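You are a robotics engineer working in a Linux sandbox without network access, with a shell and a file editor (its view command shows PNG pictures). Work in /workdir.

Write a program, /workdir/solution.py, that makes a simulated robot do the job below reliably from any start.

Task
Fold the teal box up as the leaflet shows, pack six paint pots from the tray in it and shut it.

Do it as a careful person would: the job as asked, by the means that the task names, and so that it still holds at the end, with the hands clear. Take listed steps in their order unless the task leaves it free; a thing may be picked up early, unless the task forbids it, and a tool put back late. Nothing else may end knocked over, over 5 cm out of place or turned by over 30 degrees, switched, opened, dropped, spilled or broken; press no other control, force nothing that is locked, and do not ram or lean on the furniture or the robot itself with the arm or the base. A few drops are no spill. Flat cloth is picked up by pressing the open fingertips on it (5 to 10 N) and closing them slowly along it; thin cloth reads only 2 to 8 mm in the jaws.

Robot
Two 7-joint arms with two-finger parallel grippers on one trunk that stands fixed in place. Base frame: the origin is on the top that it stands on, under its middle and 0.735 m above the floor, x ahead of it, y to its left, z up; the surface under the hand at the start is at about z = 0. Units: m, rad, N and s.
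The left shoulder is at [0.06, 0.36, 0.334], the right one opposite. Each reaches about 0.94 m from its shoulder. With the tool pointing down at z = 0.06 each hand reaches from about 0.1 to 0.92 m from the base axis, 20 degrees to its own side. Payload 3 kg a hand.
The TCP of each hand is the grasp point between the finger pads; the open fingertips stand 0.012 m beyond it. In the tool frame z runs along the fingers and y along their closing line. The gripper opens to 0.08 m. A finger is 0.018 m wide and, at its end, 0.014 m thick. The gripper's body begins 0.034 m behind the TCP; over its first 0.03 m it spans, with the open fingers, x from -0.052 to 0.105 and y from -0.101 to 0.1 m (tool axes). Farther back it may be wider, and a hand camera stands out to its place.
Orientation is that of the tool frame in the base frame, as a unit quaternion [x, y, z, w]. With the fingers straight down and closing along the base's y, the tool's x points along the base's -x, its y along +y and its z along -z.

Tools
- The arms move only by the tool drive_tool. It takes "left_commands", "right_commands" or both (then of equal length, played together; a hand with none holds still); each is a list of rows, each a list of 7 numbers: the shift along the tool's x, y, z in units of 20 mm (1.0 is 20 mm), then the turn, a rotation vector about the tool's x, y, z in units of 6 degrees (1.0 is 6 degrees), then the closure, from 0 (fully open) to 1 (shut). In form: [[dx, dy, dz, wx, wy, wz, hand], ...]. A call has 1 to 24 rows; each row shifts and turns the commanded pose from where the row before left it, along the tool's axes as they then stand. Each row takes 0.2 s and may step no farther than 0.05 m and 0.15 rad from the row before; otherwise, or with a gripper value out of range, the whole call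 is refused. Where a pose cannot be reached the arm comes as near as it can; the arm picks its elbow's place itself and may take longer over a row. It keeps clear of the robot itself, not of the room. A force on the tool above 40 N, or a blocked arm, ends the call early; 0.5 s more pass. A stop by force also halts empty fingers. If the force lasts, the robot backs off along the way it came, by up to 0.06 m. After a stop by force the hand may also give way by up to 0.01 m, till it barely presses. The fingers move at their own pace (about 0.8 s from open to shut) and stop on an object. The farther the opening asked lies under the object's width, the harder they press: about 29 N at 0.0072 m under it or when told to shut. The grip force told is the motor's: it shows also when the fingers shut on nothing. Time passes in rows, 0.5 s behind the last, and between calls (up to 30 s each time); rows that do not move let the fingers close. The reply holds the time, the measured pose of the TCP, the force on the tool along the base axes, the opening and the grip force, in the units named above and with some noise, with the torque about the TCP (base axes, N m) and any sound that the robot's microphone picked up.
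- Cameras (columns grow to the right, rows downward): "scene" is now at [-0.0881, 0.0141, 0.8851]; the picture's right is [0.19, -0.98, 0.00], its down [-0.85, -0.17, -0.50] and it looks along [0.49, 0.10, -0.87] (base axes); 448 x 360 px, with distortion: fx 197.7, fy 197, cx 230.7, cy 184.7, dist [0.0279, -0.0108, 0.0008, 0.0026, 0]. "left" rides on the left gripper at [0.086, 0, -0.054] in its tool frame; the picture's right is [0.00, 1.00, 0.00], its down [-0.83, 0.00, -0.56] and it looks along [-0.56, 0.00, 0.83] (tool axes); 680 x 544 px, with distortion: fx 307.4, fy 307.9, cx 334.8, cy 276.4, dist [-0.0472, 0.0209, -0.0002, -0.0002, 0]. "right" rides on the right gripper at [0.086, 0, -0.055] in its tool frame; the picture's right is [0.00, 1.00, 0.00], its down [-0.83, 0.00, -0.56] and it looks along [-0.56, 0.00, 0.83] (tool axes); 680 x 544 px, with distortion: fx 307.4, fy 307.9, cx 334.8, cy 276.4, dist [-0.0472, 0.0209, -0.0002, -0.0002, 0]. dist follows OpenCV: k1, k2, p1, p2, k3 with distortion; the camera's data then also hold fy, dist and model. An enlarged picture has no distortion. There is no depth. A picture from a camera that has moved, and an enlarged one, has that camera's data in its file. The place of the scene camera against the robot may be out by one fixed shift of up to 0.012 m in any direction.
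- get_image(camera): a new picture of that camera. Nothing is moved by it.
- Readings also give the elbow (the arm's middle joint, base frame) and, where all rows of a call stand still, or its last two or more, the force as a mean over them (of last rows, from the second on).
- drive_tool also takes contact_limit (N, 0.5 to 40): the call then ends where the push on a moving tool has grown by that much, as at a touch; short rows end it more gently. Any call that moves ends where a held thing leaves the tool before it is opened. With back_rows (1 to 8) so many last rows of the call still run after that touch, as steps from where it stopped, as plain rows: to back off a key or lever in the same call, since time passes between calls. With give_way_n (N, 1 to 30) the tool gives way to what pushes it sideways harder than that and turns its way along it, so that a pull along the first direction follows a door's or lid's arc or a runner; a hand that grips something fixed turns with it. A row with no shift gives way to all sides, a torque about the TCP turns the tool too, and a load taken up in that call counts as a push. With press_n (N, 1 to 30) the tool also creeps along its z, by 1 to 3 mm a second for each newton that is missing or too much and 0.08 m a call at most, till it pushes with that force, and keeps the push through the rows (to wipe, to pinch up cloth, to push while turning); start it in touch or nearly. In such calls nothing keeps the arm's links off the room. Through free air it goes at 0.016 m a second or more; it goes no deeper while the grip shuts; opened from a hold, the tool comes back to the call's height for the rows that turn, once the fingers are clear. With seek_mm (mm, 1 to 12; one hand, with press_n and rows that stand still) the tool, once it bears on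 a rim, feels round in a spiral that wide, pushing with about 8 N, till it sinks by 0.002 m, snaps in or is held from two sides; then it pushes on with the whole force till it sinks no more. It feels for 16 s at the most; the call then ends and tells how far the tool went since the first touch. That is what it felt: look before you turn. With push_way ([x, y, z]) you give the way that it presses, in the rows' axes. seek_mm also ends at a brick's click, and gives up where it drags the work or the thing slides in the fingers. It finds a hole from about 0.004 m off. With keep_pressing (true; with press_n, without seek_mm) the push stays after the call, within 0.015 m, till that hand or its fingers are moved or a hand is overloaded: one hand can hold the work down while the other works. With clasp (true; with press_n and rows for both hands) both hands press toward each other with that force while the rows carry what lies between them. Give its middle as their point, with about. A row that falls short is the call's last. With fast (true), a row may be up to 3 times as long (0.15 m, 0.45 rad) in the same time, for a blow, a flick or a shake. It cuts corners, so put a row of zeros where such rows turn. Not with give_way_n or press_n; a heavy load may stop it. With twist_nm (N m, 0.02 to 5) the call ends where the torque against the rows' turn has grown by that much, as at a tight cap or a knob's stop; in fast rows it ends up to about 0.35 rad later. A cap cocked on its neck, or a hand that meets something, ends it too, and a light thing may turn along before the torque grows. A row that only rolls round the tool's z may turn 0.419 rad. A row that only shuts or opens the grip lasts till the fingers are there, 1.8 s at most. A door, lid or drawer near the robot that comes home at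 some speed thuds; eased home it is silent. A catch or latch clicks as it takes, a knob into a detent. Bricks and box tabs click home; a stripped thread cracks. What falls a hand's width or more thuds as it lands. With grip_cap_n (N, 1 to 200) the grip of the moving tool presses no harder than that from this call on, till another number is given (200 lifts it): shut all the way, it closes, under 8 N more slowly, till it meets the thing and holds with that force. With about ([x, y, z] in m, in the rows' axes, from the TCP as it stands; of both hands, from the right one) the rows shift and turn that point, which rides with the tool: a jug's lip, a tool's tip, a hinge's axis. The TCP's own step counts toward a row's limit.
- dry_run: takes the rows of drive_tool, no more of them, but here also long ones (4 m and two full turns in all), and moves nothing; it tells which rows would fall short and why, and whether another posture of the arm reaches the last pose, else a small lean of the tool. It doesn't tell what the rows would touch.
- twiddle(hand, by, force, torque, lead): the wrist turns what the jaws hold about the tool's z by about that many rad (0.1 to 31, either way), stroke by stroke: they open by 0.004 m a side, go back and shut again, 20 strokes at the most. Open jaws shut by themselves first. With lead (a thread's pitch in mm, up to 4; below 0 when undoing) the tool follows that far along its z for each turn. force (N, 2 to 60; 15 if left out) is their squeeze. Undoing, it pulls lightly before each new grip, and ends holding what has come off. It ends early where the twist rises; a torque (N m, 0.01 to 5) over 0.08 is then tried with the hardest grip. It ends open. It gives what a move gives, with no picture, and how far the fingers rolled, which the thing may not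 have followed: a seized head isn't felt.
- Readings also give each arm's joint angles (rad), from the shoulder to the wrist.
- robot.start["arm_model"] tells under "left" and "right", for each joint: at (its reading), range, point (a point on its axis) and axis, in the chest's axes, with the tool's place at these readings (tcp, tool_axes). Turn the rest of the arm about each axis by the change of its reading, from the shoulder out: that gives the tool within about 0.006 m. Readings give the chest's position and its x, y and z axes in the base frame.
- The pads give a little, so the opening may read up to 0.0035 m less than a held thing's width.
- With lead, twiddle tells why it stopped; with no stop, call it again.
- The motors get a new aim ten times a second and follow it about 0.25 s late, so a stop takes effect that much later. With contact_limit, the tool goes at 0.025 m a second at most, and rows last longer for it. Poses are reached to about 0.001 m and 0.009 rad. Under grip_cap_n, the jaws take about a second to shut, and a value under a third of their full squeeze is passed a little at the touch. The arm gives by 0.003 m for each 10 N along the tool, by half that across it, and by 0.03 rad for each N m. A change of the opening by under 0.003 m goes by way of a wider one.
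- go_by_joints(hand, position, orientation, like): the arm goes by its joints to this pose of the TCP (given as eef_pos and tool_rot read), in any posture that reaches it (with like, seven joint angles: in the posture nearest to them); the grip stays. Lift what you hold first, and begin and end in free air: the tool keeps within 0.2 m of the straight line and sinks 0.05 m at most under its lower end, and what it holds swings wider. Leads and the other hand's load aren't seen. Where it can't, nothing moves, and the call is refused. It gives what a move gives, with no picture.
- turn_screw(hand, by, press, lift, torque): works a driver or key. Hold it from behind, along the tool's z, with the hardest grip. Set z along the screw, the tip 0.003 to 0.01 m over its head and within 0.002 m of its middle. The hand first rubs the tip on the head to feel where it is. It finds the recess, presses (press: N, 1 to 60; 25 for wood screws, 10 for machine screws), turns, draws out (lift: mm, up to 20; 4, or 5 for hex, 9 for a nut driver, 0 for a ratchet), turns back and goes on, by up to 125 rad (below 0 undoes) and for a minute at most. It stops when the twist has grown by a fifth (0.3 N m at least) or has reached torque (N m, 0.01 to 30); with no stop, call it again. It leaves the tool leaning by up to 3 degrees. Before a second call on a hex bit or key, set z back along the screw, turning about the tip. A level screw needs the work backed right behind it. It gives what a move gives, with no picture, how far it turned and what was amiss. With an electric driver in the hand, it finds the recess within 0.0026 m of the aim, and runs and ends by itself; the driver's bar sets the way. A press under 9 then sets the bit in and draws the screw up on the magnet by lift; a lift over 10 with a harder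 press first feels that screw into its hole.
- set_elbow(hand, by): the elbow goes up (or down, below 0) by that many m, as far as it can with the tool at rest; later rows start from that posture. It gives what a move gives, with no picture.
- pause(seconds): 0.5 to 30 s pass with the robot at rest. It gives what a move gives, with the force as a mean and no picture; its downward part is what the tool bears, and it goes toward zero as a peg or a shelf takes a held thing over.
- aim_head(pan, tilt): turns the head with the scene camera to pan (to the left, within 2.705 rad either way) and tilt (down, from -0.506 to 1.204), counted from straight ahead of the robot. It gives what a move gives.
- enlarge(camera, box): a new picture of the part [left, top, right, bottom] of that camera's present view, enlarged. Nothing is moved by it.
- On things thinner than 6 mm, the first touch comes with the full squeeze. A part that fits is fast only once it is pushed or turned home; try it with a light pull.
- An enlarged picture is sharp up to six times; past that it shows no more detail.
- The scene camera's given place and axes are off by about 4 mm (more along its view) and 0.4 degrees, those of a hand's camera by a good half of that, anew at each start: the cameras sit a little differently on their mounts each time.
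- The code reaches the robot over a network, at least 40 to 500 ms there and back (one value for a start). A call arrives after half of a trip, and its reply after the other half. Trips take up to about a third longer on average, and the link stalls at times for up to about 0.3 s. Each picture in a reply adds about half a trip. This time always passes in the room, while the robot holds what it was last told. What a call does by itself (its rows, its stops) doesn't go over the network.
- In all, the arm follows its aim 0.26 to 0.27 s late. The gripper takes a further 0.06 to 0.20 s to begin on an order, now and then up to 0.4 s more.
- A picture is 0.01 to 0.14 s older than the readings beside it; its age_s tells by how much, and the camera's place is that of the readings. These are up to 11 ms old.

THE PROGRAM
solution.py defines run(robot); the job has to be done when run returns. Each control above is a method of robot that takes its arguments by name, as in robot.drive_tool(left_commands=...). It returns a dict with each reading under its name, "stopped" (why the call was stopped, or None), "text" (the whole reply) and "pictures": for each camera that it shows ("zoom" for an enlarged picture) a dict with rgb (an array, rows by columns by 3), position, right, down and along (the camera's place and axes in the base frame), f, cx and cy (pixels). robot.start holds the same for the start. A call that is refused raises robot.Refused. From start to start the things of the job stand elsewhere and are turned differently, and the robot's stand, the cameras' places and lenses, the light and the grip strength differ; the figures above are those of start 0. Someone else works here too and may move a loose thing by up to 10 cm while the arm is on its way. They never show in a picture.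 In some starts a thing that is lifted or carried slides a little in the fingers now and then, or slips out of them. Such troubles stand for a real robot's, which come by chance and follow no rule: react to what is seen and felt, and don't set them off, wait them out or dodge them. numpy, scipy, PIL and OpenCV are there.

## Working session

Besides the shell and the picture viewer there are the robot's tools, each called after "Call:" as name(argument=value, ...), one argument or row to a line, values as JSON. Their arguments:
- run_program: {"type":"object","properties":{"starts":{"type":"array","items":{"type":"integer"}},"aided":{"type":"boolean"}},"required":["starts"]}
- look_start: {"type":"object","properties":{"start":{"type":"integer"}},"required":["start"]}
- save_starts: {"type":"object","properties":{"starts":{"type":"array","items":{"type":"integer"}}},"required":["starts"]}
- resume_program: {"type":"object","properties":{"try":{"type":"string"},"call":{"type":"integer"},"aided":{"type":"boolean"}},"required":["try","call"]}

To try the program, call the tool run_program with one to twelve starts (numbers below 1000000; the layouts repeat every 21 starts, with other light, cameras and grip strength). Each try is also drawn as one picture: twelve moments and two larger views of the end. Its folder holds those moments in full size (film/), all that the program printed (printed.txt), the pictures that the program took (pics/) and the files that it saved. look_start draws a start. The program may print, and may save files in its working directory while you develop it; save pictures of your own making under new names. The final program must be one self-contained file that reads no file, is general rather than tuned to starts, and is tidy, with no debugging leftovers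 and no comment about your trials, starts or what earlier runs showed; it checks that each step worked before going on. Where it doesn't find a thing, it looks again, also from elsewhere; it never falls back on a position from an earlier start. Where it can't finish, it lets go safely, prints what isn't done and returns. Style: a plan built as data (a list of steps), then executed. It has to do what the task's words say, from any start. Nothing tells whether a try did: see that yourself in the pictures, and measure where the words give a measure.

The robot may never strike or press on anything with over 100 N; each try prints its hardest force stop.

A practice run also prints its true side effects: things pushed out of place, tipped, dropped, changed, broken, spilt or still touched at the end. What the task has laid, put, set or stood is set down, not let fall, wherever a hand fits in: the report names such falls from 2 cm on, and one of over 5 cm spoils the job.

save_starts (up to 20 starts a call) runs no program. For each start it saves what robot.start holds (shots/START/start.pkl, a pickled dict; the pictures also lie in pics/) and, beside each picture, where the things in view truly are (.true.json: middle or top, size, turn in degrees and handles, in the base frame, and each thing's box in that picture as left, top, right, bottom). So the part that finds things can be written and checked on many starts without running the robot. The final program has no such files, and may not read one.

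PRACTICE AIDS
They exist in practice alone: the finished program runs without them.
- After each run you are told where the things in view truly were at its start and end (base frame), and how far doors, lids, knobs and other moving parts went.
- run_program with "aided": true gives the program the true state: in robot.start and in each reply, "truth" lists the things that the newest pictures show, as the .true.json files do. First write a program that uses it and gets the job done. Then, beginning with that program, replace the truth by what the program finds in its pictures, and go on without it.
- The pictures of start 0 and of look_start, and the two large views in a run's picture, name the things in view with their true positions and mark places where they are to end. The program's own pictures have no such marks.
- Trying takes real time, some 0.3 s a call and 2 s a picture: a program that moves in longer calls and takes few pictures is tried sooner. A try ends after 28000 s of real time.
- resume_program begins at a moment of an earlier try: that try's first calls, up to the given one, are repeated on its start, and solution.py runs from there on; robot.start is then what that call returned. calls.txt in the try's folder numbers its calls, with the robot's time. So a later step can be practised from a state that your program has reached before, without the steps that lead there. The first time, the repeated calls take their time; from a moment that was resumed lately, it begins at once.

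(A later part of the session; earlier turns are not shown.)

View /workdir/runs/003_start0/film.png

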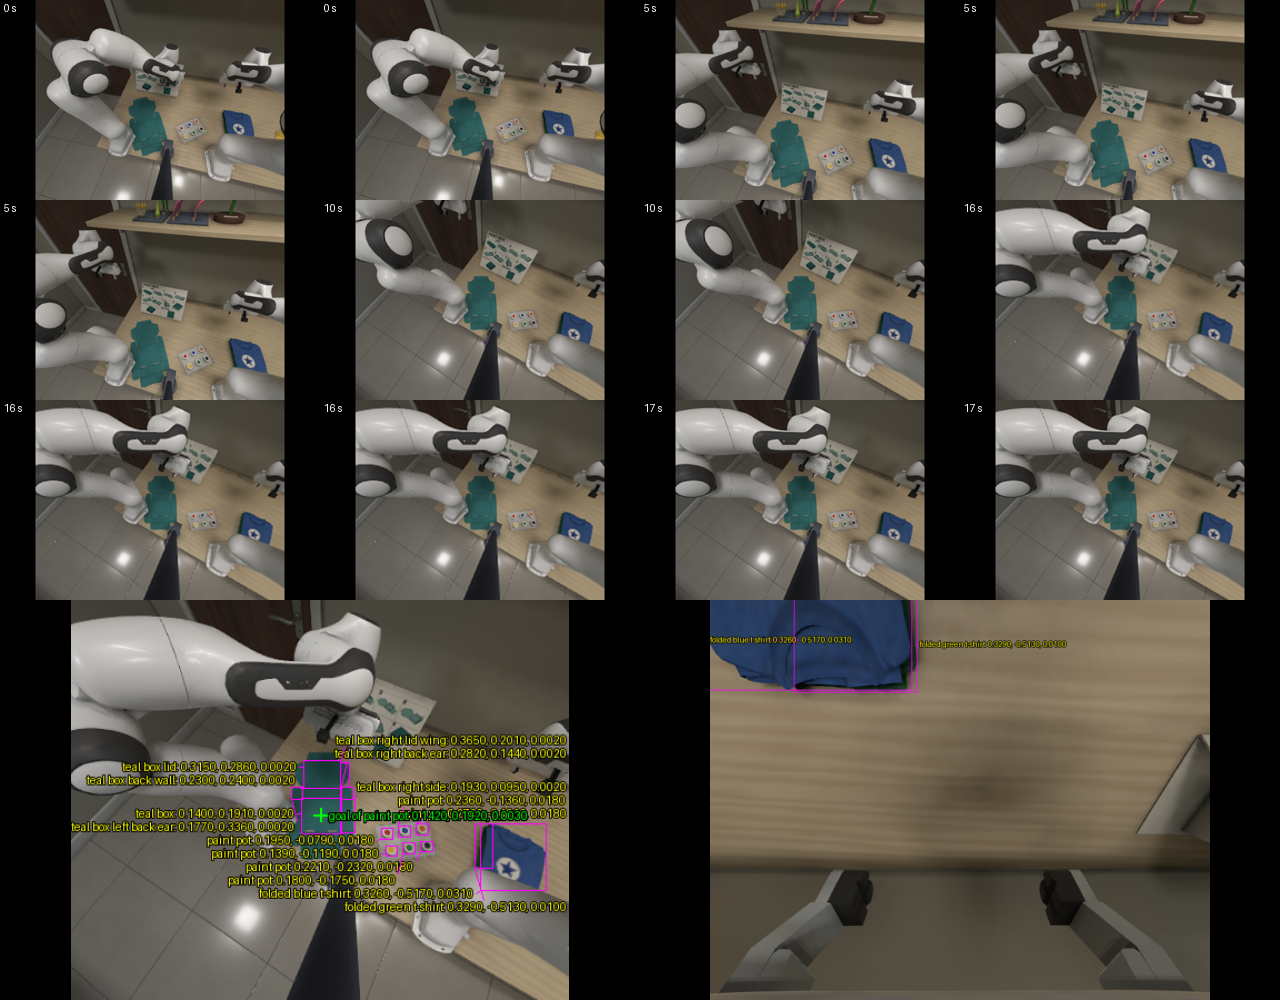

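```bash
cd /workdir/runs/003_start0/pics && python3 -c "
import cv2,numpy as np
a=cv2.imread('004_zoom.png'); cv2.imwrite('/workdir/my/a.png',cv2.resize(a,None,fx=3,fy=3,interpolation=cv2.INTER_CUBIC))
a=cv2.imread('011_zoom.png'); cv2.imwrite('/workdir/my/b.png',cv2.resize(a,None,fx=2.5,fy=2.5,interpolation=cv2.INTER_CUBIC))
"
```

```text
(no output)
```

View /workdir/my/a.png

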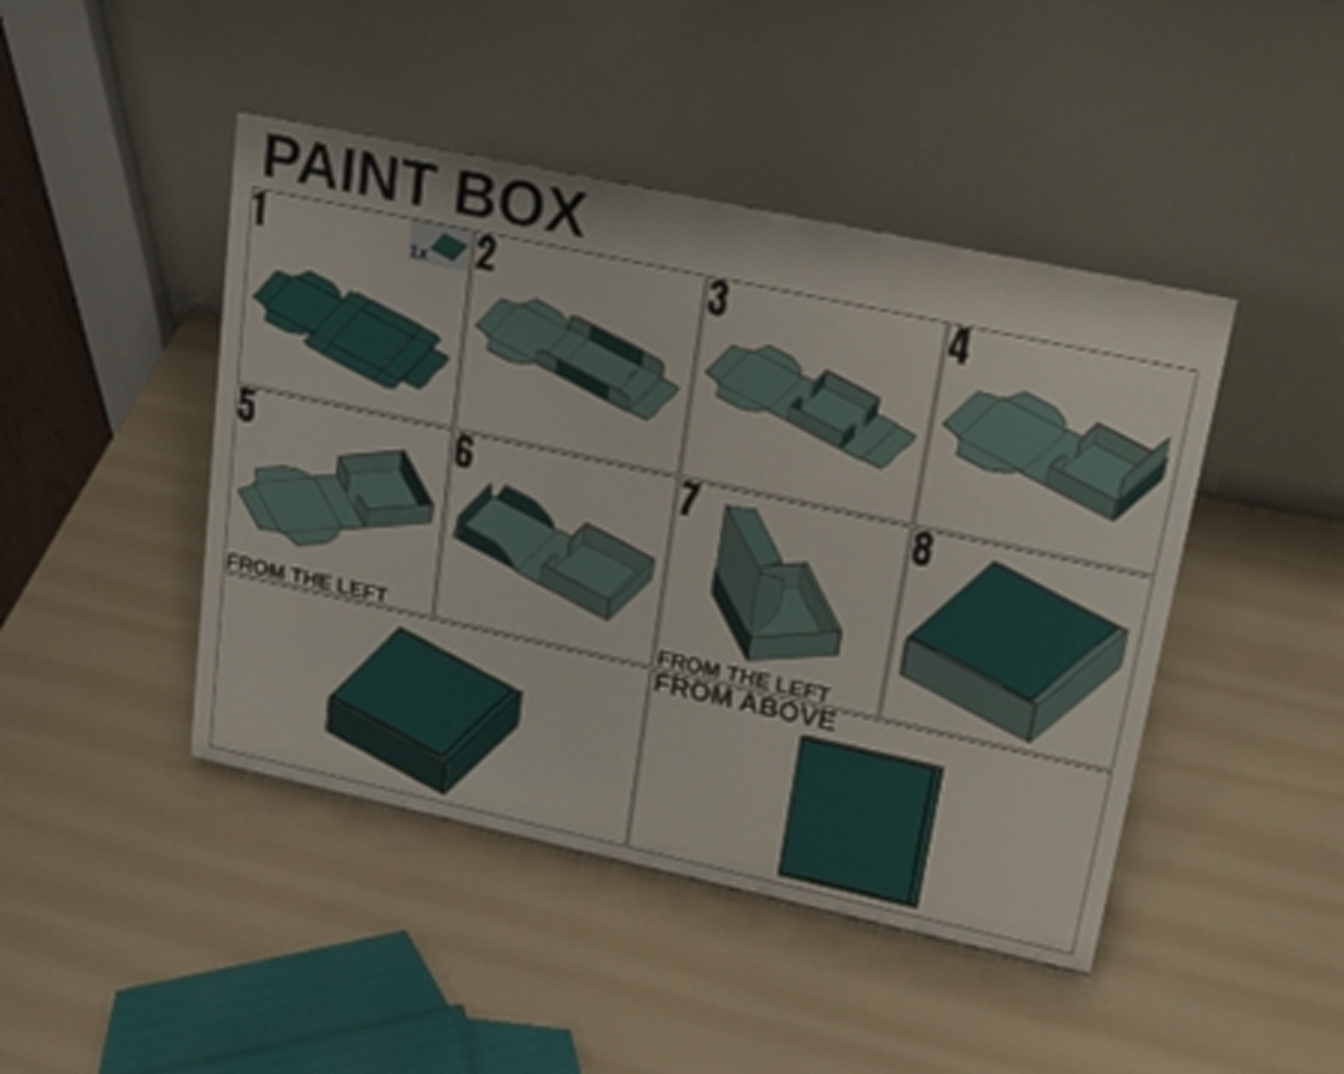

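View /workdir/my/b.png

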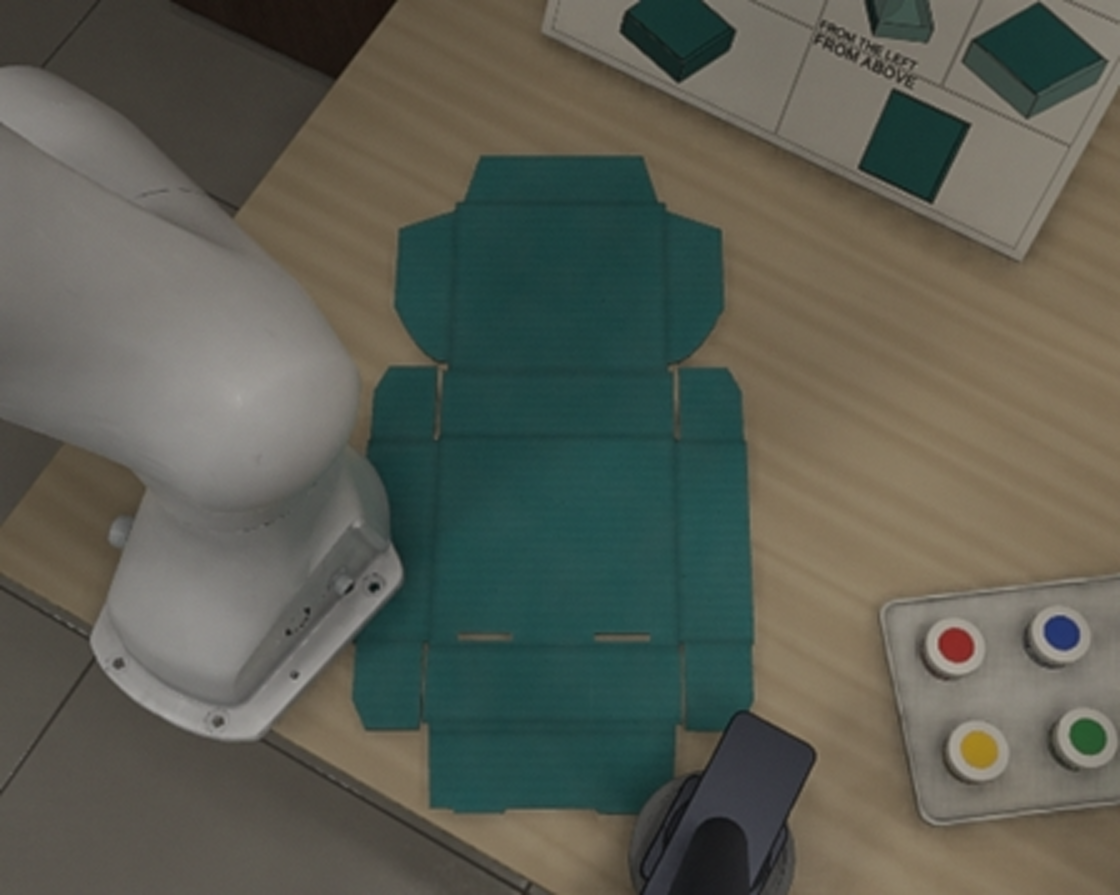

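```bash
cd /workdir/runs/003_start0/pics && python3 -c "
import cv2,numpy as np
ims=[cv2.imread(f'00{i}_zoom.png') for i in (5,6,7,8)]
a=np.vstack([np.hstack([ims[0],ims[2]]),np.hstack([ims[1],ims[3]])])
a=np.clip(a.astype(float)*1.7,0,255).astype(np.uint8)
cv2.imwrite('/workdir/my/a.png',cv2.resize(a,None,fx=1.9,fy=1.9,interpolation=cv2.INTER_CUBIC))
"
```

```text
(no output)
```

View /workdir/my/a.png

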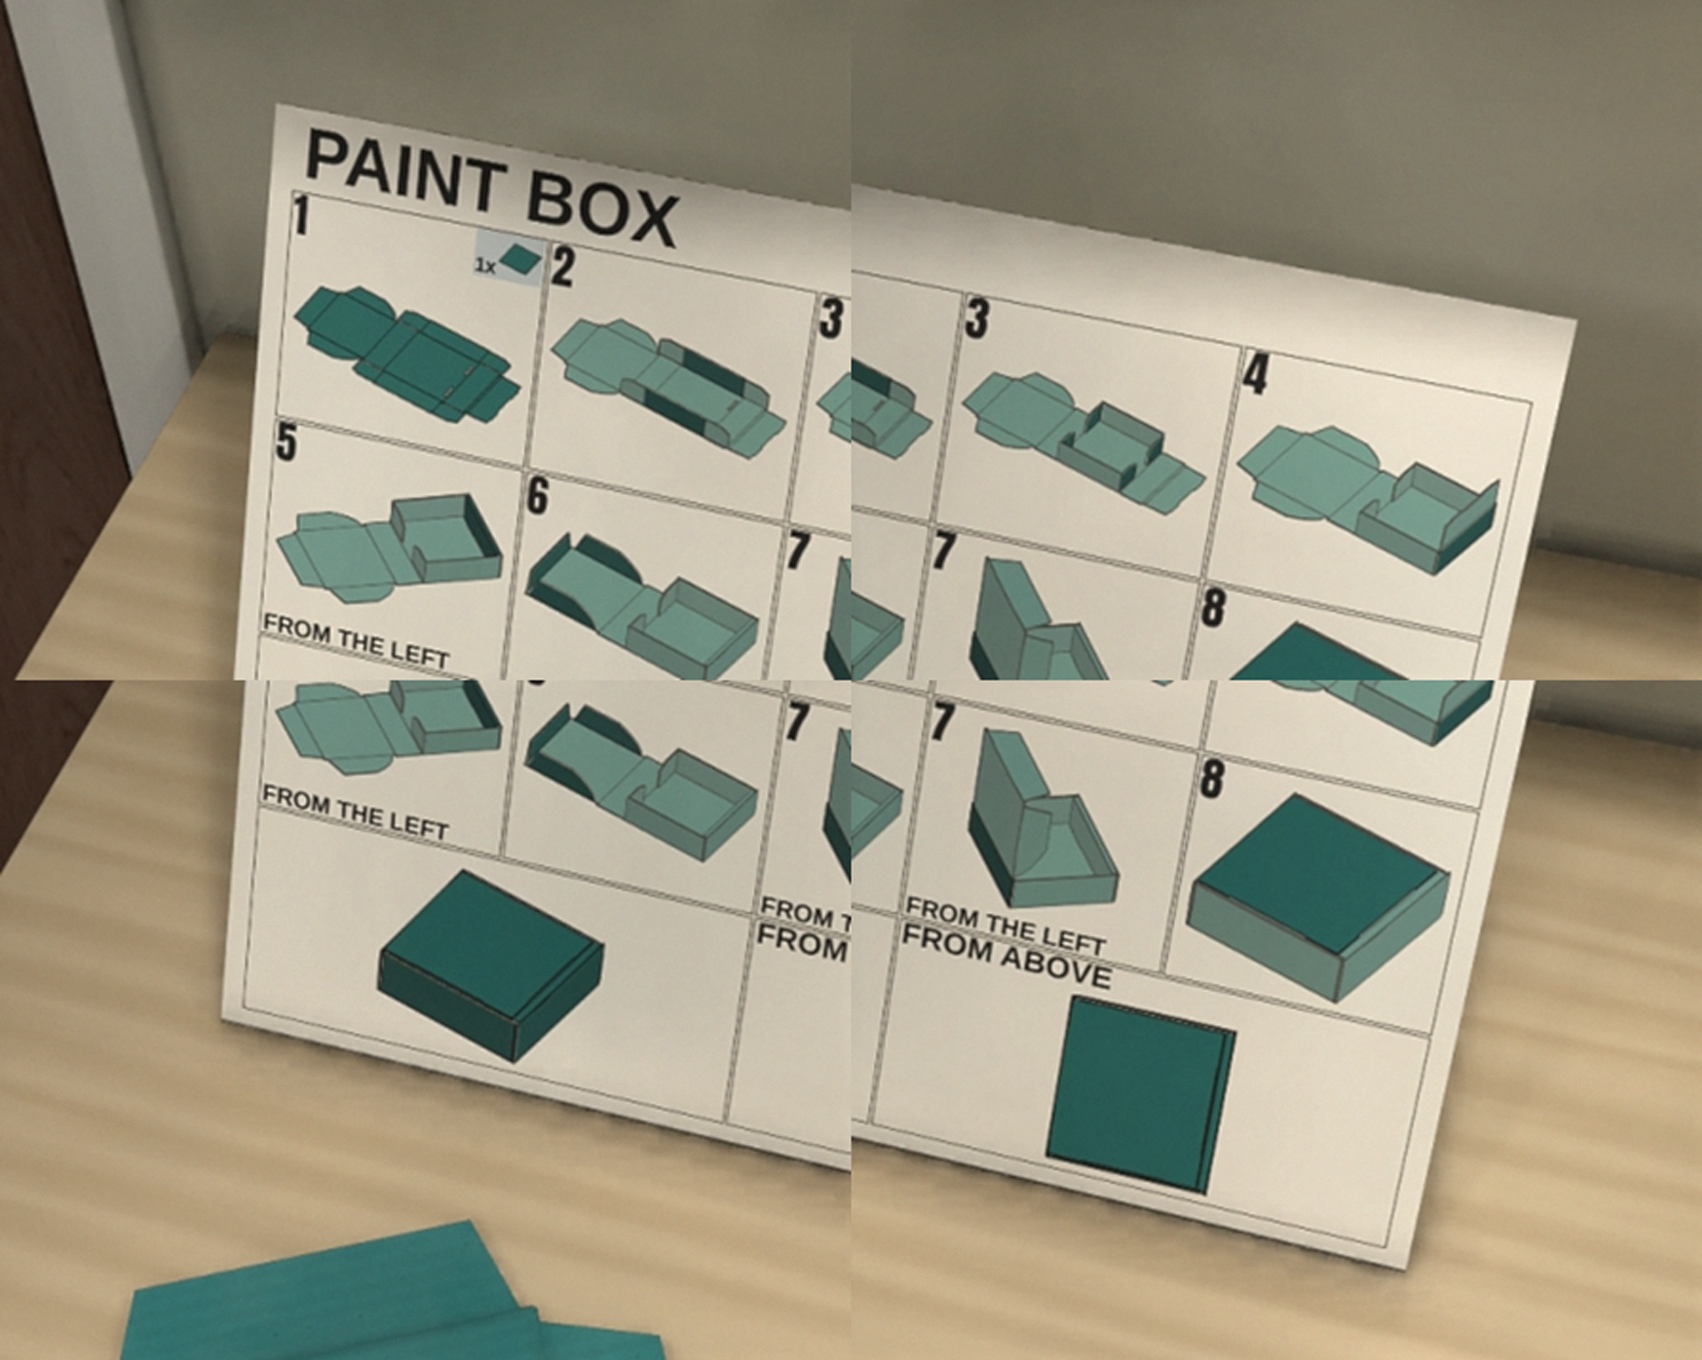

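```bash
cd /workdir && python3 -c "
import json,pickle,glob
import numpy as np
from collections import defaultdict
D=defaultdict(list)
for i in range(20):
    th={}
    for c in ['scene','left','right']:
        for t in json.load(open(f'shots/{i}/pics/000_{c}.true.json'))['things']:
            th[t['name']]=t
    b=th['teal box']; c=np.array(b['centre']); y=np.radians(b['yaw'])
    if 'teal box lid flap' in th:
        d=np.array(th['teal box lid flap']['pivot'])-c; y=np.arctan2(d[1],d[0])-np.pi/2
    R=np.array([[np.cos(y),-np.sin(y),0],[np.sin(y),np.cos(y),0],[0,0,1]])
    for k,t in th.items():
        if 'pivot' in t and 'teal' in k:
            D[k].append(np.r_[R.T@(t['centre']-c),R.T@(t['pivot']-c),R.T@t['axis'],t['shut_open'], R.T@(t['handles'][0]-c) if 'handles' in t else [0,0,0]])
        if k=='teal box inside': D[k].append(R.T@(t['top']-c))
np.set_printoptions(suppress=True,precision=4,linewidth=200)
for k,v in D.items(): print(k,len(v),np.mean(v,0))
"
```

```text
teal box inside 20 [-0.0001  0.0017  0.001 ]
teal box right lid wing 16 [ 0.099   0.2022  0.      0.0794  0.1993  0.     -0.0009 -1.0005  0.     90.      0.      0.1145  0.2142  0.    ]
teal box right back ear 13 [ 0.1093  0.1016  0.      0.11    0.0731  0.      1.0015 -0.      0.     90.      0.      0.1051  0.1235  0.    ]
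teal box lid 15 [ 0.0001  0.1993  0.     -0.0001  0.1275  0.      1.0006 -0.0014  0.     90.      0.      0.      0.      0.    ]
teal box lid flap 16 [-0.0001  0.2916  0.      0.      0.2705  0.      1.0002 -0.0009  0.     90.      0.      0.      0.3055  0.    ]
teal box right side 4 [ 0.1094  0.0001  0.      0.084  -0.0002  0.      0.0012 -1.0034  0.     90.      0.      0.      0.      0.    ]
teal box back wall 7 [ 0.      0.1022  0.     -0.0001  0.0763  0.      1.0001 -0.0015  0.     90.      0.      0.      0.      0.    ]
teal box right front ear 1 [ 0.11   -0.1024  0.      0.1106 -0.0732  0.     -1.003  -0.0101  0.     90.      0.      0.106  -0.1254  0.    ]
teal box left lid wing 8 [-0.099   0.2026  0.     -0.0795  0.1995  0.      0.0008  0.9994  0.     90.      0.     -0.1143  0.2146  0.    ]
teal box left back ear 3 [-0.1096  0.1015  0.     -0.1103  0.0734  0.      0.9992 -0.0027  0.     90.      0.     -0.0994  0.1241  0.    ]
```

```bash
cd /workdir && pip list 2>/dev/null | head -50; which gcc g++ cc; mkdir -p dev && cat > dev/base.py <<'EOF'
import numpy as np, cv2, pickle, os, json, time
from scipy.spatial.transform import Rotation as Rot
np.set_printoptions(suppress=True,precision=4,linewidth=200)
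def unit(v):
    v=np.asarray(v,float); return v/np.linalg.norm(v)
def frame(z,x):
    z=unit(z); x=np.asarray(x,float); x=unit(x-z*(x@z)); return np.column_stack([x,np.cross(z,x),z])
def Rz(a): return Rot.from_euler('z',a).as_matrix()
def project(p,P):
    d=np.asarray(P,float)-p['position']; z=d@p['along']
    x=(d@p['right'])/z; y=(d@p['down'])/z
    if p.get('dist') is not None:
        k1,k2,p1,p2,k3=p['dist']; r2=x*x+y*y; g=1+k1*r2+k2*r2*r2+k3*r2**3
        x,y=x*g+2*p1*x*y+p2*(r2+2*x*x), y*g+p1*(r2+2*y*y)+2*p2*x*y
    return np.stack([p['cx']+p['f']*x,p['cy']+p.get('fy',p['f'])*y],-1)
EOF
cat > dev/e1.py <<'EOF'
def run(robot):
    t=[t for t in robot.start['truth'] if t['name']=='teal box'][0]
    c=np.array(t['centre']); c[2]=0; B=Rz(np.radians(t['yaw']))
    robot.go_by_joints(hand='left',position=[0.42,0.3,0.4],orientation=[0,1,0,0])
    for y in (-0.1,0.05,0.2):
        R=frame([0,0,-1],[-1,0,0])@Rot.from_euler('y',np.radians(34)).as_matrix()
        cam=c+B@[0,y,0.24]
        p=cam-R@[0.086,0,-0.054]
        try:
            r=robot.go_by_joints(hand='left',position=list(p),orientation=list(Rot.from_matrix(R).as_quat()))
        except robot.Refused as e:
            print(e)
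            R=frame([0,0,-1],[1,0,0])@Rot.from_euler('y',np.radians(34)).as_matrix()
            p=cam-R@[0.086,0,-0.054]
            r=robot.go_by_joints(hand='left',position=list(p),orientation=list(Rot.from_matrix(R).as_quat()))
        print(r['left_eef_pos'],p,r['left_joint angles'])
        r=robot.get_image(camera='left')
        for t in r['truth']:
            if 'teal' in t['name']: print(t)
    # look at the right hand with the left camera
    R=frame([0,-1,0],[0,0,1])@Rot.from_euler('y',np.radians(34)).as_matrix()
    R=frame([0,-1,0],[0,0,-1])@Rot.from_euler('y',np.radians(34)).as_matrix()
    print(R)
    cam=np.array([0.4,0.0,0.38]); p=cam-R@[0.086,0,-0.054]
    r=robot.go_by_joints(hand='right',position=[0.4,-0.35,0.36],orientation=[0,1,0,0])
    r=robot.go_by_joints(hand='left',position=list(p),orientation=list(Rot.from_matrix(R).as_quat()))
    for xdir in ([-1,0,0],[0,-1,0]):
        Rr=frame([0,0,-1],xdir)
        r=robot.go_by_joints(hand='right',position=[0.4,-0.35,0.36],orientation=list(Rot.from_matrix(Rr).as_quat()))
        r=robot.drive_tool(right_commands=[[0,0,0,0,0,0,0.6]]*3)
        r=robot.get_image(camera='left'); pic=r['pictures']['left']
        print(r['right_eef_pos'],r['right_tool_rot'],r['right_opening'],r['right_joint angles'])
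        u,v=project(pic,np.array(r['right_eef_pos'])+[0,0,0.02])
        robot.enlarge(camera='left',box=[int(u-57),int(v-45),int(u+57),int(v+45)])
        u,v=project(pic,np.array(r['right_eef_pos'])+[0,0,0.1])
        robot.enlarge(camera='left',box=[int(u-160),int(v-128),int(u+160),int(v+128)])
    for i in range(6):
        r=robot.drive_tool(right_commands=[[0.5,0,0,0,0,0,0.6]]*2); print(r['time'],r['right_eef_pos'],r['right_tool_rot'])
    r=robot.pause(seconds=1); print(r['text'])
    r=robot.dry_run(right_commands=[[5,0,0,0,0,0,0.6],[0,0,-40,0,0,0,0.6]]); print(r)
EOF
cat dev/base.py dev/e1.py > solution.py
```

```text
which: no gcc in (/usr/local/sbin:/usr/local/bin:/usr/sbin:/usr/bin:/sbin:/bin)
which: no g++ in (/usr/local/sbin:/usr/local/bin:/usr/sbin:/usr/bin:/sbin:/bin)
which: no cc in (/usr/local/sbin:/usr/local/bin:/usr/sbin:/usr/bin:/sbin:/bin)
```

Call:
run_program(
  starts=[2],
  aided=true,
)

```text
start 2: the program crashed; ended at 17 s after 12 calls; force stops 0; side effects: none; picture: runs/004_start2/film.png
truly, at the start (base frame, m): teal box middle [0.275, 0.22, 0.002], turned -21.0 degrees; paint pot middle [0.133, -0.172, 0.018], turned 76.0 degrees; teal box inside top [0.275, 0.221, 0.003], turned -21.0 degrees; paint pot middle [0.202, -0.184, 0.018], turned 88.0 degrees; paint pot middle [0.271, -0.197, 0.018], turned 60.0 degrees; paint pot middle [0.214, -0.118, 0.018], turned 62.0 degrees; paint pot middle [0.145, -0.105, 0.018], turned 90.0 degrees; paint pot middle [0.283, -0.13, 0.018], turned 74.0 degrees; box leaflet middle [0.554, 0.056, 0.133], turned -107.0 degrees; folded blue t-shirt middle [0.325, -0.467, 0.031], turned -89.0 degrees; folded green t-shirt middle [0.328, -0.463, 0.01], turned -91.0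 degrees; teal box right front ear middle [0.341, 0.085, 0.002], turned to -0.0 degrees (shut 90.0, open 0.0); teal box right side middle [0.377, 0.181, 0.002], turned to -0.0 degrees (shut 90.0, open 0.0); teal box right back ear middle [0.413, 0.276, 0.002], turned to 0.0 degrees (shut 90.0, open 0.0)
truly, at the end (base frame, m): teal box middle [0.275, 0.22, 0.002], turned -21.0 degrees; paint pot middle [0.133, -0.172, 0.018], turned 76.0 degrees; teal box inside top [0.275, 0.221, 0.003], turned -21.0 degrees; paint pot middle [0.202, -0.184, 0.018], turned 88.0 degrees; paint pot middle [0.271, -0.197, 0.018], turned 60.0 degrees; paint pot middle [0.214, -0.118, 0.018], turned 62.0 degrees; paint pot middle [0.145, -0.105, 0.018], turned 90.0 degrees; paint pot middle [0.283, -0.13, 0.018], turned 74.0 degrees; folded blue t-shirt middle [0.325, -0.467, 0.031], turned -89.0 degrees; folded green t-shirt middle [0.328, -0.463, 0.01], turned -91.0 degrees; box leaflet middle [0.554, 0.056, 0.133], turned -107.0 degrees
truly, parts that move: teal box right front ear turns from 90 (shut) to 0 (open) degrees: -0 at the start, -0 to -0 on the way, -0 at the end; teal box right side turns from 90 (shut) to 0 (open) degrees: -0 at the start, -0 to -0 on the way, -0 at the end; teal box right back ear turns from 90 (shut) to 0 (open) degrees: 0 at the start, 0 to 0 on the way, 0 at the end; teal box right lid wing turns from 90 (shut) to 0 (open) degrees: 0 at the start, 0 to 0 on the way, 0 at the end; teal box back wall turns from 90 (shut) to 0 (open) degrees: -0 at the start, -0 to -0 on the way, -0 at the end; teal box lid turns from 90 (shut) to 0 (open) degrees: 0 at the start, 0 to 0 on the way, 0 at the end; teal box front wall turns from 90 (shut) to 0 (open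) degrees: -0 at the start, -0 to -0 on the way, -0 at the end; teal box wall top turns from 90 (shut) to 0 (open) degrees: -0 at the start, -0 to -0 on the way, -0 at the end
': [90.0, 0.0]}
[0.3877, 0.4059, 0.1472] [0.3878 0.4067 0.1471] [0.115, 0.044, -0.223, 2.527, -0.054, 1.162, -0.077]
{'name': 'teal box', 'centre': [0.275, 0.22, 0.002], 'size': [0.168, 0.153, 0.003], 'yaw': -21.0, 'tilt': 0, 'foot_top_z': [0.0, 0.003]}
{'name': 'teal box inside', 'top': [0.275, 0.221, 0.003], 'size': [0.141, 0.116], 'yaw': -21.0}
{'name': 'teal box lid', 'centre': [0.345, 0.406, 0.002], 'moves': 'turns', 'axis': [0.94, -0.35, 0.0], 'pivot': [0.32, 0.339, 0.002], 'now': 0.0, 'shut_open': [90.0, 0.0]}
{'name': 'teal box right lid wing', 'centre': [0.439, 0.374, 0.002], 'handles': [[0.458, 0.38, 0.002]], 'moves': 'turns', 'axis': [-0.35, -0.94, 0.0], 'pivot': [0.42, 0.378, 0.002], 'now': 0.0, 'shut_open': [90.0, 0.0]}
{'name': 'teal box lid flap', 'centre': [0.378, 0.492, 0.002], 'handles': [[0.383, 0.505, 0.002]], 'moves': 'turns', 'axis': [0.94, -0.35, 0.0], 'pivot': [0.37, 0.473, 0.002], 'now': 0.0, 'shut_open': [90.0, 0.0]}
{'name': 'teal box back wall', 'centre': [0.311, 0.315, 0.002], 'moves': 'turns', 'axis': [0.94, -0.35, 0.0], 'pivot': [0.302, 0.291, 0.002], 'now': -0.0, 'shut_open': [90.0, 0.0]}
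{'name': 'teal box right back ear', 'centre': [0.413, 0.276, 0.002], 'handles': [[0.417, 0.298, 0.002]], 'moves': 'turns', 'axis': [0.94, -0.35, 0.0], 'pivot': [0.404, 0.249, 0.002], 'now': 0.0, 'shut_open': [90.0, 0.0]}
{'name': 'teal box left lid wing', 'centre': [0.254, 0.444, 0.002], 'handles': [[0.243, 0.461, 0.002]], 'moves': 'turns', 'axis': [0.35, 0.94, 0.0], 'pivot': [0.271, 0.434, 0.002], 'now': 0.0, 'shut_open': [90.0, 0.0]}
{'name': 'teal box left back ear', 'centre': [0.208, 0.354, 0.002], 'handles': [[0.226, 0.371, 0.002]], 'moves': 'turns', 'axis': [0.94, -0.35, 0.0], 'pivot': [0.197, 0.327, 0.002], 'now': 0.0, 'shut_open': [90.0, 0.0]}
{'name': 'teal box right side', 'centre': [0.377, 0.181, 0.002], 'moves': 'turns', 'axis': [-0.35, -0.94, 0.0], 'pivot': [0.353, 0.19, 0.002], 'now': -0.0, 'shut_open': [90.0, 0.0]}
[[ 0.      1.      0.    ]
 [ 0.5592  0.     -0.829 ]
 [-0.829   0.     -0.5592]]
Traceback (most recent call last):
  File "solution.py", line 47, in run
    print(r['right_eef_pos'],r['right_tool_rot'],r['right_opening'],r['right_joint angles'])
          ~^^^^^^^^^^^^^^^^^
KeyError: 'right_eef_pos'
```

```bash
cd /workdir && cat >> dev/base.py <<'EOF'
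_LOG=None
def log(*a):
    global _LOG
    if _LOG is None: _LOG=open('log.txt','w')
    print(*a,file=_LOG,flush=True)
EOF
sed -i 's/print(/log(/g; s/r=robot.get_image(camera=.left.); pic=r\[/pic=robot.get_image(camera="left")[/' dev/e1.py && cat dev/base.py dev/e1.py > solution.py; grep -h "front\|top\|inner" runs/004_start2/printed.txt | sort -u | cut -c1-260; python3 -c "
import importlib
for m in ['matplotlib','mujoco','numba','sklearn','skimage','torch','shapely','trimesh']:
    try: importlib.import_module(m); print(m,'yes')
    except Exception as e: print(m,'no')"
```

```text
{'name': 'teal box front wall', 'centre': [0.238, 0.124, 0.002], 'moves': 'turns', 'axis': [-0.94, 0.35, 0.0], 'pivot': [0.247, 0.148, 0.002], 'now': -0.0, 'shut_open': [90.0, 0.0]}
{'name': 'teal box inner wall', 'centre': [0.218, 0.07, 0.002], 'handles': [[0.212, 0.054, 0.002]], 'moves': 'turns', 'axis': [-0.94, 0.35, 0.0], 'pivot': [0.227, 0.094, 0.002], 'now': -0.0, 'shut_open': [90.0, 0.0]}
{'name': 'teal box inside', 'top': [0.275, 0.221, 0.003], 'size': [0.141, 0.116], 'yaw': -21.0}
{'name': 'teal box left front ear', 'centre': [0.136, 0.163, 0.002], 'handles': [[0.137, 0.138, 0.002]], 'moves': 'turns', 'axis': [-0.94, 0.35, 0.0], 'pivot': [0.146, 0.19, 0.002], 'now': -0.0, 'shut_open': [90.0, 0.0]}
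{'name': 'teal box right front ear', 'centre': [0.341, 0.085, 0.002], 'handles': [[0.329, 0.065, 0.002]], 'moves': 'turns', 'axis': [-0.94, 0.35, 0.0], 'pivot': [0.352, 0.112, 0.002], 'now': -0.0, 'shut_open': [90.0, 0.0]}
{'name': 'teal box wall top', 'centre': [0.228, 0.097, 0.002], 'moves': 'turns', 'axis': [-0.94, 0.35, 0.0], 'pivot': [0.229, 0.1, 0.002], 'now': -0.0, 'shut_open': [90.0, 0.0]}
{'name': 'teal box', 'centre': [0.275, 0.22, 0.002], 'size': [0.168, 0.153, 0.003], 'yaw': -21.0, 'tilt': 0, 'foot_top_z': [0.0, 0.003]}
matplotlib no
mujoco yes
numba no
sklearn no
skimage no
torch no
shapely no
trimesh no
```

Call:
run_program(
  starts=[2],
  aided=true,
)

```text
start 2: the program ran to its end; ended at 29 s after 27 calls; force stops 0; side effects: none; picture: runs/005_start2/film.png
truly, at the start (base frame, m): teal box middle [0.275, 0.22, 0.002], turned -21.0 degrees; paint pot middle [0.133, -0.172, 0.018], turned 76.0 degrees; teal box inside top [0.275, 0.221, 0.003], turned -21.0 degrees; paint pot middle [0.202, -0.184, 0.018], turned 88.0 degrees; paint pot middle [0.271, -0.197, 0.018], turned 60.0 degrees; paint pot middle [0.214, -0.118, 0.018], turned 62.0 degrees; paint pot middle [0.145, -0.105, 0.018], turned 90.0 degrees; paint pot middle [0.283, -0.13, 0.018], turned 74.0 degrees; box leaflet middle [0.554, 0.056, 0.133], turned -107.0 degrees; folded blue t-shirt middle [0.325, -0.467, 0.031], turned -89.0 degrees; folded green t-shirt middle [0.328, -0.463, 0.01], turned -91.0 degrees; teal box right front ear middle [0.341, 0.085, 0.002], turned to -0.0 degrees (shut 90.0, open 0.0); teal box right side middle [0.377, 0.181, 0.002], turned to -0.0 degrees (shut 90.0, open 0.0); teal box right back ear middle [0.413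, 0.276, 0.002], turned to 0.0 degrees (shut 90.0, open 0.0)
truly, at the end (base frame, m): teal box middle [0.275, 0.22, 0.002], turned -21.0 degrees; paint pot middle [0.133, -0.172, 0.018], turned 76.0 degrees; teal box inside top [0.275, 0.221, 0.003], turned -21.0 degrees; paint pot middle [0.202, -0.184, 0.018], turned 88.0 degrees; paint pot middle [0.271, -0.197, 0.018], turned 60.0 degrees; paint pot middle [0.214, -0.118, 0.018], turned 62.0 degrees; paint pot middle [0.145, -0.105, 0.018], turned 90.0 degrees; paint pot middle [0.283, -0.13, 0.018], turned 74.0 degrees; folded blue t-shirt middle [0.325, -0.467, 0.031], turned -89.0 degrees; folded green t-shirt middle [0.328, -0.463, 0.01], turned -91.0 degrees; box leaflet middle [0.554, 0.056, 0.133], turned -107.0 degrees
truly, parts that move: teal box right front ear turns from 90 (shut) to 0 (open) degrees: -0 at the start, -0 to -0 on the way, -0 at the end; teal box right side turns from 90 (shut) to 0 (open) degrees: -0 at the start, -0 to -0 on the way, -0 at the end; teal box right back ear turns from 90 (shut) to 0 (open) degrees: 0 at the start, 0 to 0 on the way, 0 at the end; teal box right lid wing turns from 90 (shut) to 0 (open) degrees: 0 at the start, 0 to 0 on the way, 0 at the end; teal box back wall turns from 90 (shut) to 0 (open) degrees: -0 at the start, -0 to -0 on the way, -0 at the end; teal box lid turns from 90 (shut) to 0 (open) degrees: 0 at the start, 0 to 0 on the way, 0 at the end; teal box front wall turns from 90 (shut) to 0 (open) degrees: -0 at the start, -0 to -0 on the way, -0 at the end; teal box wall top turns from 90 (shut) to 0 (open) degrees: -0 at the start, -0 to -0 on the way, -0 at the end
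```

```bash
cd /workdir && python3 -c "import mujoco; print(mujoco.__version__)"; grep -v "^{'name" runs/005_start2/log.txt | cut -c1-600; ls runs/005_start2/pics | grep png; cat > dev/vt.py <<'EOF'
import sys; sys.path.insert(0,'/workdir/dev')
from base import *
def load(f):
    f=f.replace('.png','')
    p=json.load(open(f+'.json'))
    p={k:(np.array(v) if isinstance(v,list) else v) for k,v in p.items()}
    p['rgb']=cv2.imread(f+'.png')[:,:,::-1].copy(); return p
def rectify(p,c,B,xr,yr,res,z=0.003):
    xs=np.arange(xr[0],xr[1],res); ys=np.arange(yr[1],yr[0],-res)
    X,Y=np.meshgrid(xs,ys); P=np.stack([X,Y,np.full_like(X,z)],-1)@B.T+c
    uv=project(p,P).astype(np.float32)
    return cv2.remap(p['rgb'],uv[...,0],uv[...,1],cv2.INTER_CUBIC)
def save(f,rgb,g=1): cv2.imwrite('/workdir/my/'+f,np.clip(rgb[:,:,::-1].astype(float)*g,0,255).astype(np.uint8))
EOF
python3 -c "
import sys; sys.path.insert(0,'dev')
from vt import *
import glob
fs=sorted(glob.glob('runs/005_start2/pics/*zoom.png'))
ims=[load(f)['rgb'] for f in fs]
save('a.png',np.vstack([np.hstack(ims[:2]),np.hstack(ims[2:])]),1.5)
c=np.array([0.2747,0.2198,0]);B=Rz(np.radians(-20.7))
a=rectify(load('runs/005_start2/pics/002_left'),c,B,(-0.15,0.15),(-0.2,0.0),0.0004)
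b=rectify(load('runs/005_start2/pics/004_left'),c,B,(-0.15,0.15),(0.0,0.14),0.0004)
d=rectify(load('runs/005_start2/pics/006_left'),c,B,(-0.15,0.15),(0.14,0.33),0.0004)
im=np.vstack([d,b,a])
for y in np.arange(-0.2,0.33,0.02):
    v=int(round((0.33-y)/0.0004)); cv2.line(im,(0,v),(12,v),(255,255,0)); cv2.putText(im,'%d'%round(y*1000),(14,v+4),0,0.35,(255,255,0))
save('b.png',im,1.5)
"
```

```text
3.10.0
[0.2797, 0.1264, 0.1466] [0.2803 0.1266 0.1471] [0.518, -0.038, 0.133, 2.646, 0.398, 1.068, 0.36]
[0.3342, 0.2669, 0.147] [0.334  0.2667 0.1471] [0.305, -0.068, -0.058, 2.672, 0.152, 1.122, 0.14]
[0.3878, 0.4072, 0.1473] [0.3878 0.4067 0.1471] [0.117, 0.042, -0.23, 2.529, -0.052, 1.161, -0.08]
[[ 0.      1.      0.    ]
 [ 0.5592  0.     -0.829 ]
 [-0.829   0.     -0.5592]]
[0.4001, -0.3501, 0.3599] [0.0, 1.0, 0.0, 0.0] 0.0322 [-0.003, -0.682, 0.03, 2.628, 0.019, 1.196, 0.01]
[0.4, -0.3501, 0.3599] [0.708, -0.707, -0.001, -0.002] 0.0322 [0.684, -0.812, -0.553, 2.613, -0.407, 1.281, -1.169]
21.8 [0.3998, -0.37, 0.359] [0.708, -0.707, -0.001, -0.002]
22.9 [0.3998, -0.3894, 0.3588] [0.708, -0.707, -0.001, -0.002]
24.0 [0.3997, -0.4094, 0.3602] [0.708, -0.707, 0.0, -0.002]
25.1 [0.3993, -0.4306, 0.3601] [0.708, -0.707, -0.001, -0.002]
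26.2 [0.4002, -0.4494, 0.3593] [0.708, -0.707, -0.001, -0.002]
27.4 [0.3979, -0.4708, 0.3594] [0.708, -0.707, -0.001, -0.003]
time: 29.1
left_eef_pos: [0.4, -0.0929, 0.4215]
left_tool_rot: [0.624, 0.625, -0.333, 0.331]
left_force: [-0.1, 0.4, 0.3]
left_mean force: [-0.03, 0.03, -0.02]
left_moment: [-0.01, 0.0, -0.03]
left_opening: 0.0801
left_grip_force: 0.1
left_joint angles: [1.295, -0.262, -0.41, 2.335, 1.147, 0.527, -1.597]
left_elbow: [0.0893, 0.3778, 0.6606]
right_eef_pos: [0.398, -0.4705, 0.3593]
right_tool_rot: [0.708, -0.707, -0.001, -0.002]
right_force: [0.3, -0.2, -0.2]
right_mean force: [0.12, -0.07, 0.27]
right_moment: [0.01, 0.02, 0.0]
right_opening: 0.0322
right_grip_force: 0.1
right_joint angles: [0.557, -0.862, -0.724, 2.56, -0.539, 1.333, -1.398]
right_elbow: [-0.0833, -0.5114, 0.5849]
chest position: [0.0, -0.0001, 0.334]
chest axes: [[1.0, 0.0, 0.0], [0.0, 1.0, 0.0], [0.0, 0.0, 1.0]]
head pan, tilt: [0.182, 1.148]
{'stopped': None, 'text': 'right hand would fall short: row 2 (row 2: the arm is stretched; short by 0.386 m and 0.0 rad; no clear posture reaches the last pose from here)', 'right hand would fall short': 'row 2 (row 2: the arm is stretched; short by 0.386 m and 0.0 rad; no clear posture reaches the last pose from here)', 'truth': [{'name': 'teal box', 'centre': [0.275, 0.22, 0.002], 'size': [0.168, 0.153, 0.003], 'yaw': -21.0, 'tilt': 0, 'foot_top_z': [0.0, 0.003]}, {'name': 'paint pot', 'centre': [0.133, -0.172, 0.018], 'size': [0.038, 0.038, 0.027], 'yaw': 76.0, 'tilt': 0, 'foot_top_z': [0.
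000_left.png
000_right.png
000_scene.png
003_left.png
006_left.png
008_left.png
014_left.png
015_zoom.png
016_zoom.png
020_left.png
021_zoom.png
022_zoom.pngTraceback (most recent call last):
  File "<string>", line 9, in <module>
    a=rectify(load('runs/005_start2/pics/002_left'),c,B,(-0.15,0.15),(-0.2,0.0),0.0004)
              ~~~~^^^^^^^^^^^^^^^^^^^^^^^^^^^^^^^^^
  File "/workdir/dev/vt.py", line 5, in load
    p=json.load(open(f+'.json'))
                ~~~~^^^^^^^^^^^
FileNotFoundError: [Errno 2] No such file or directory: 'runs/005_start2/pics/002_left.json'
```

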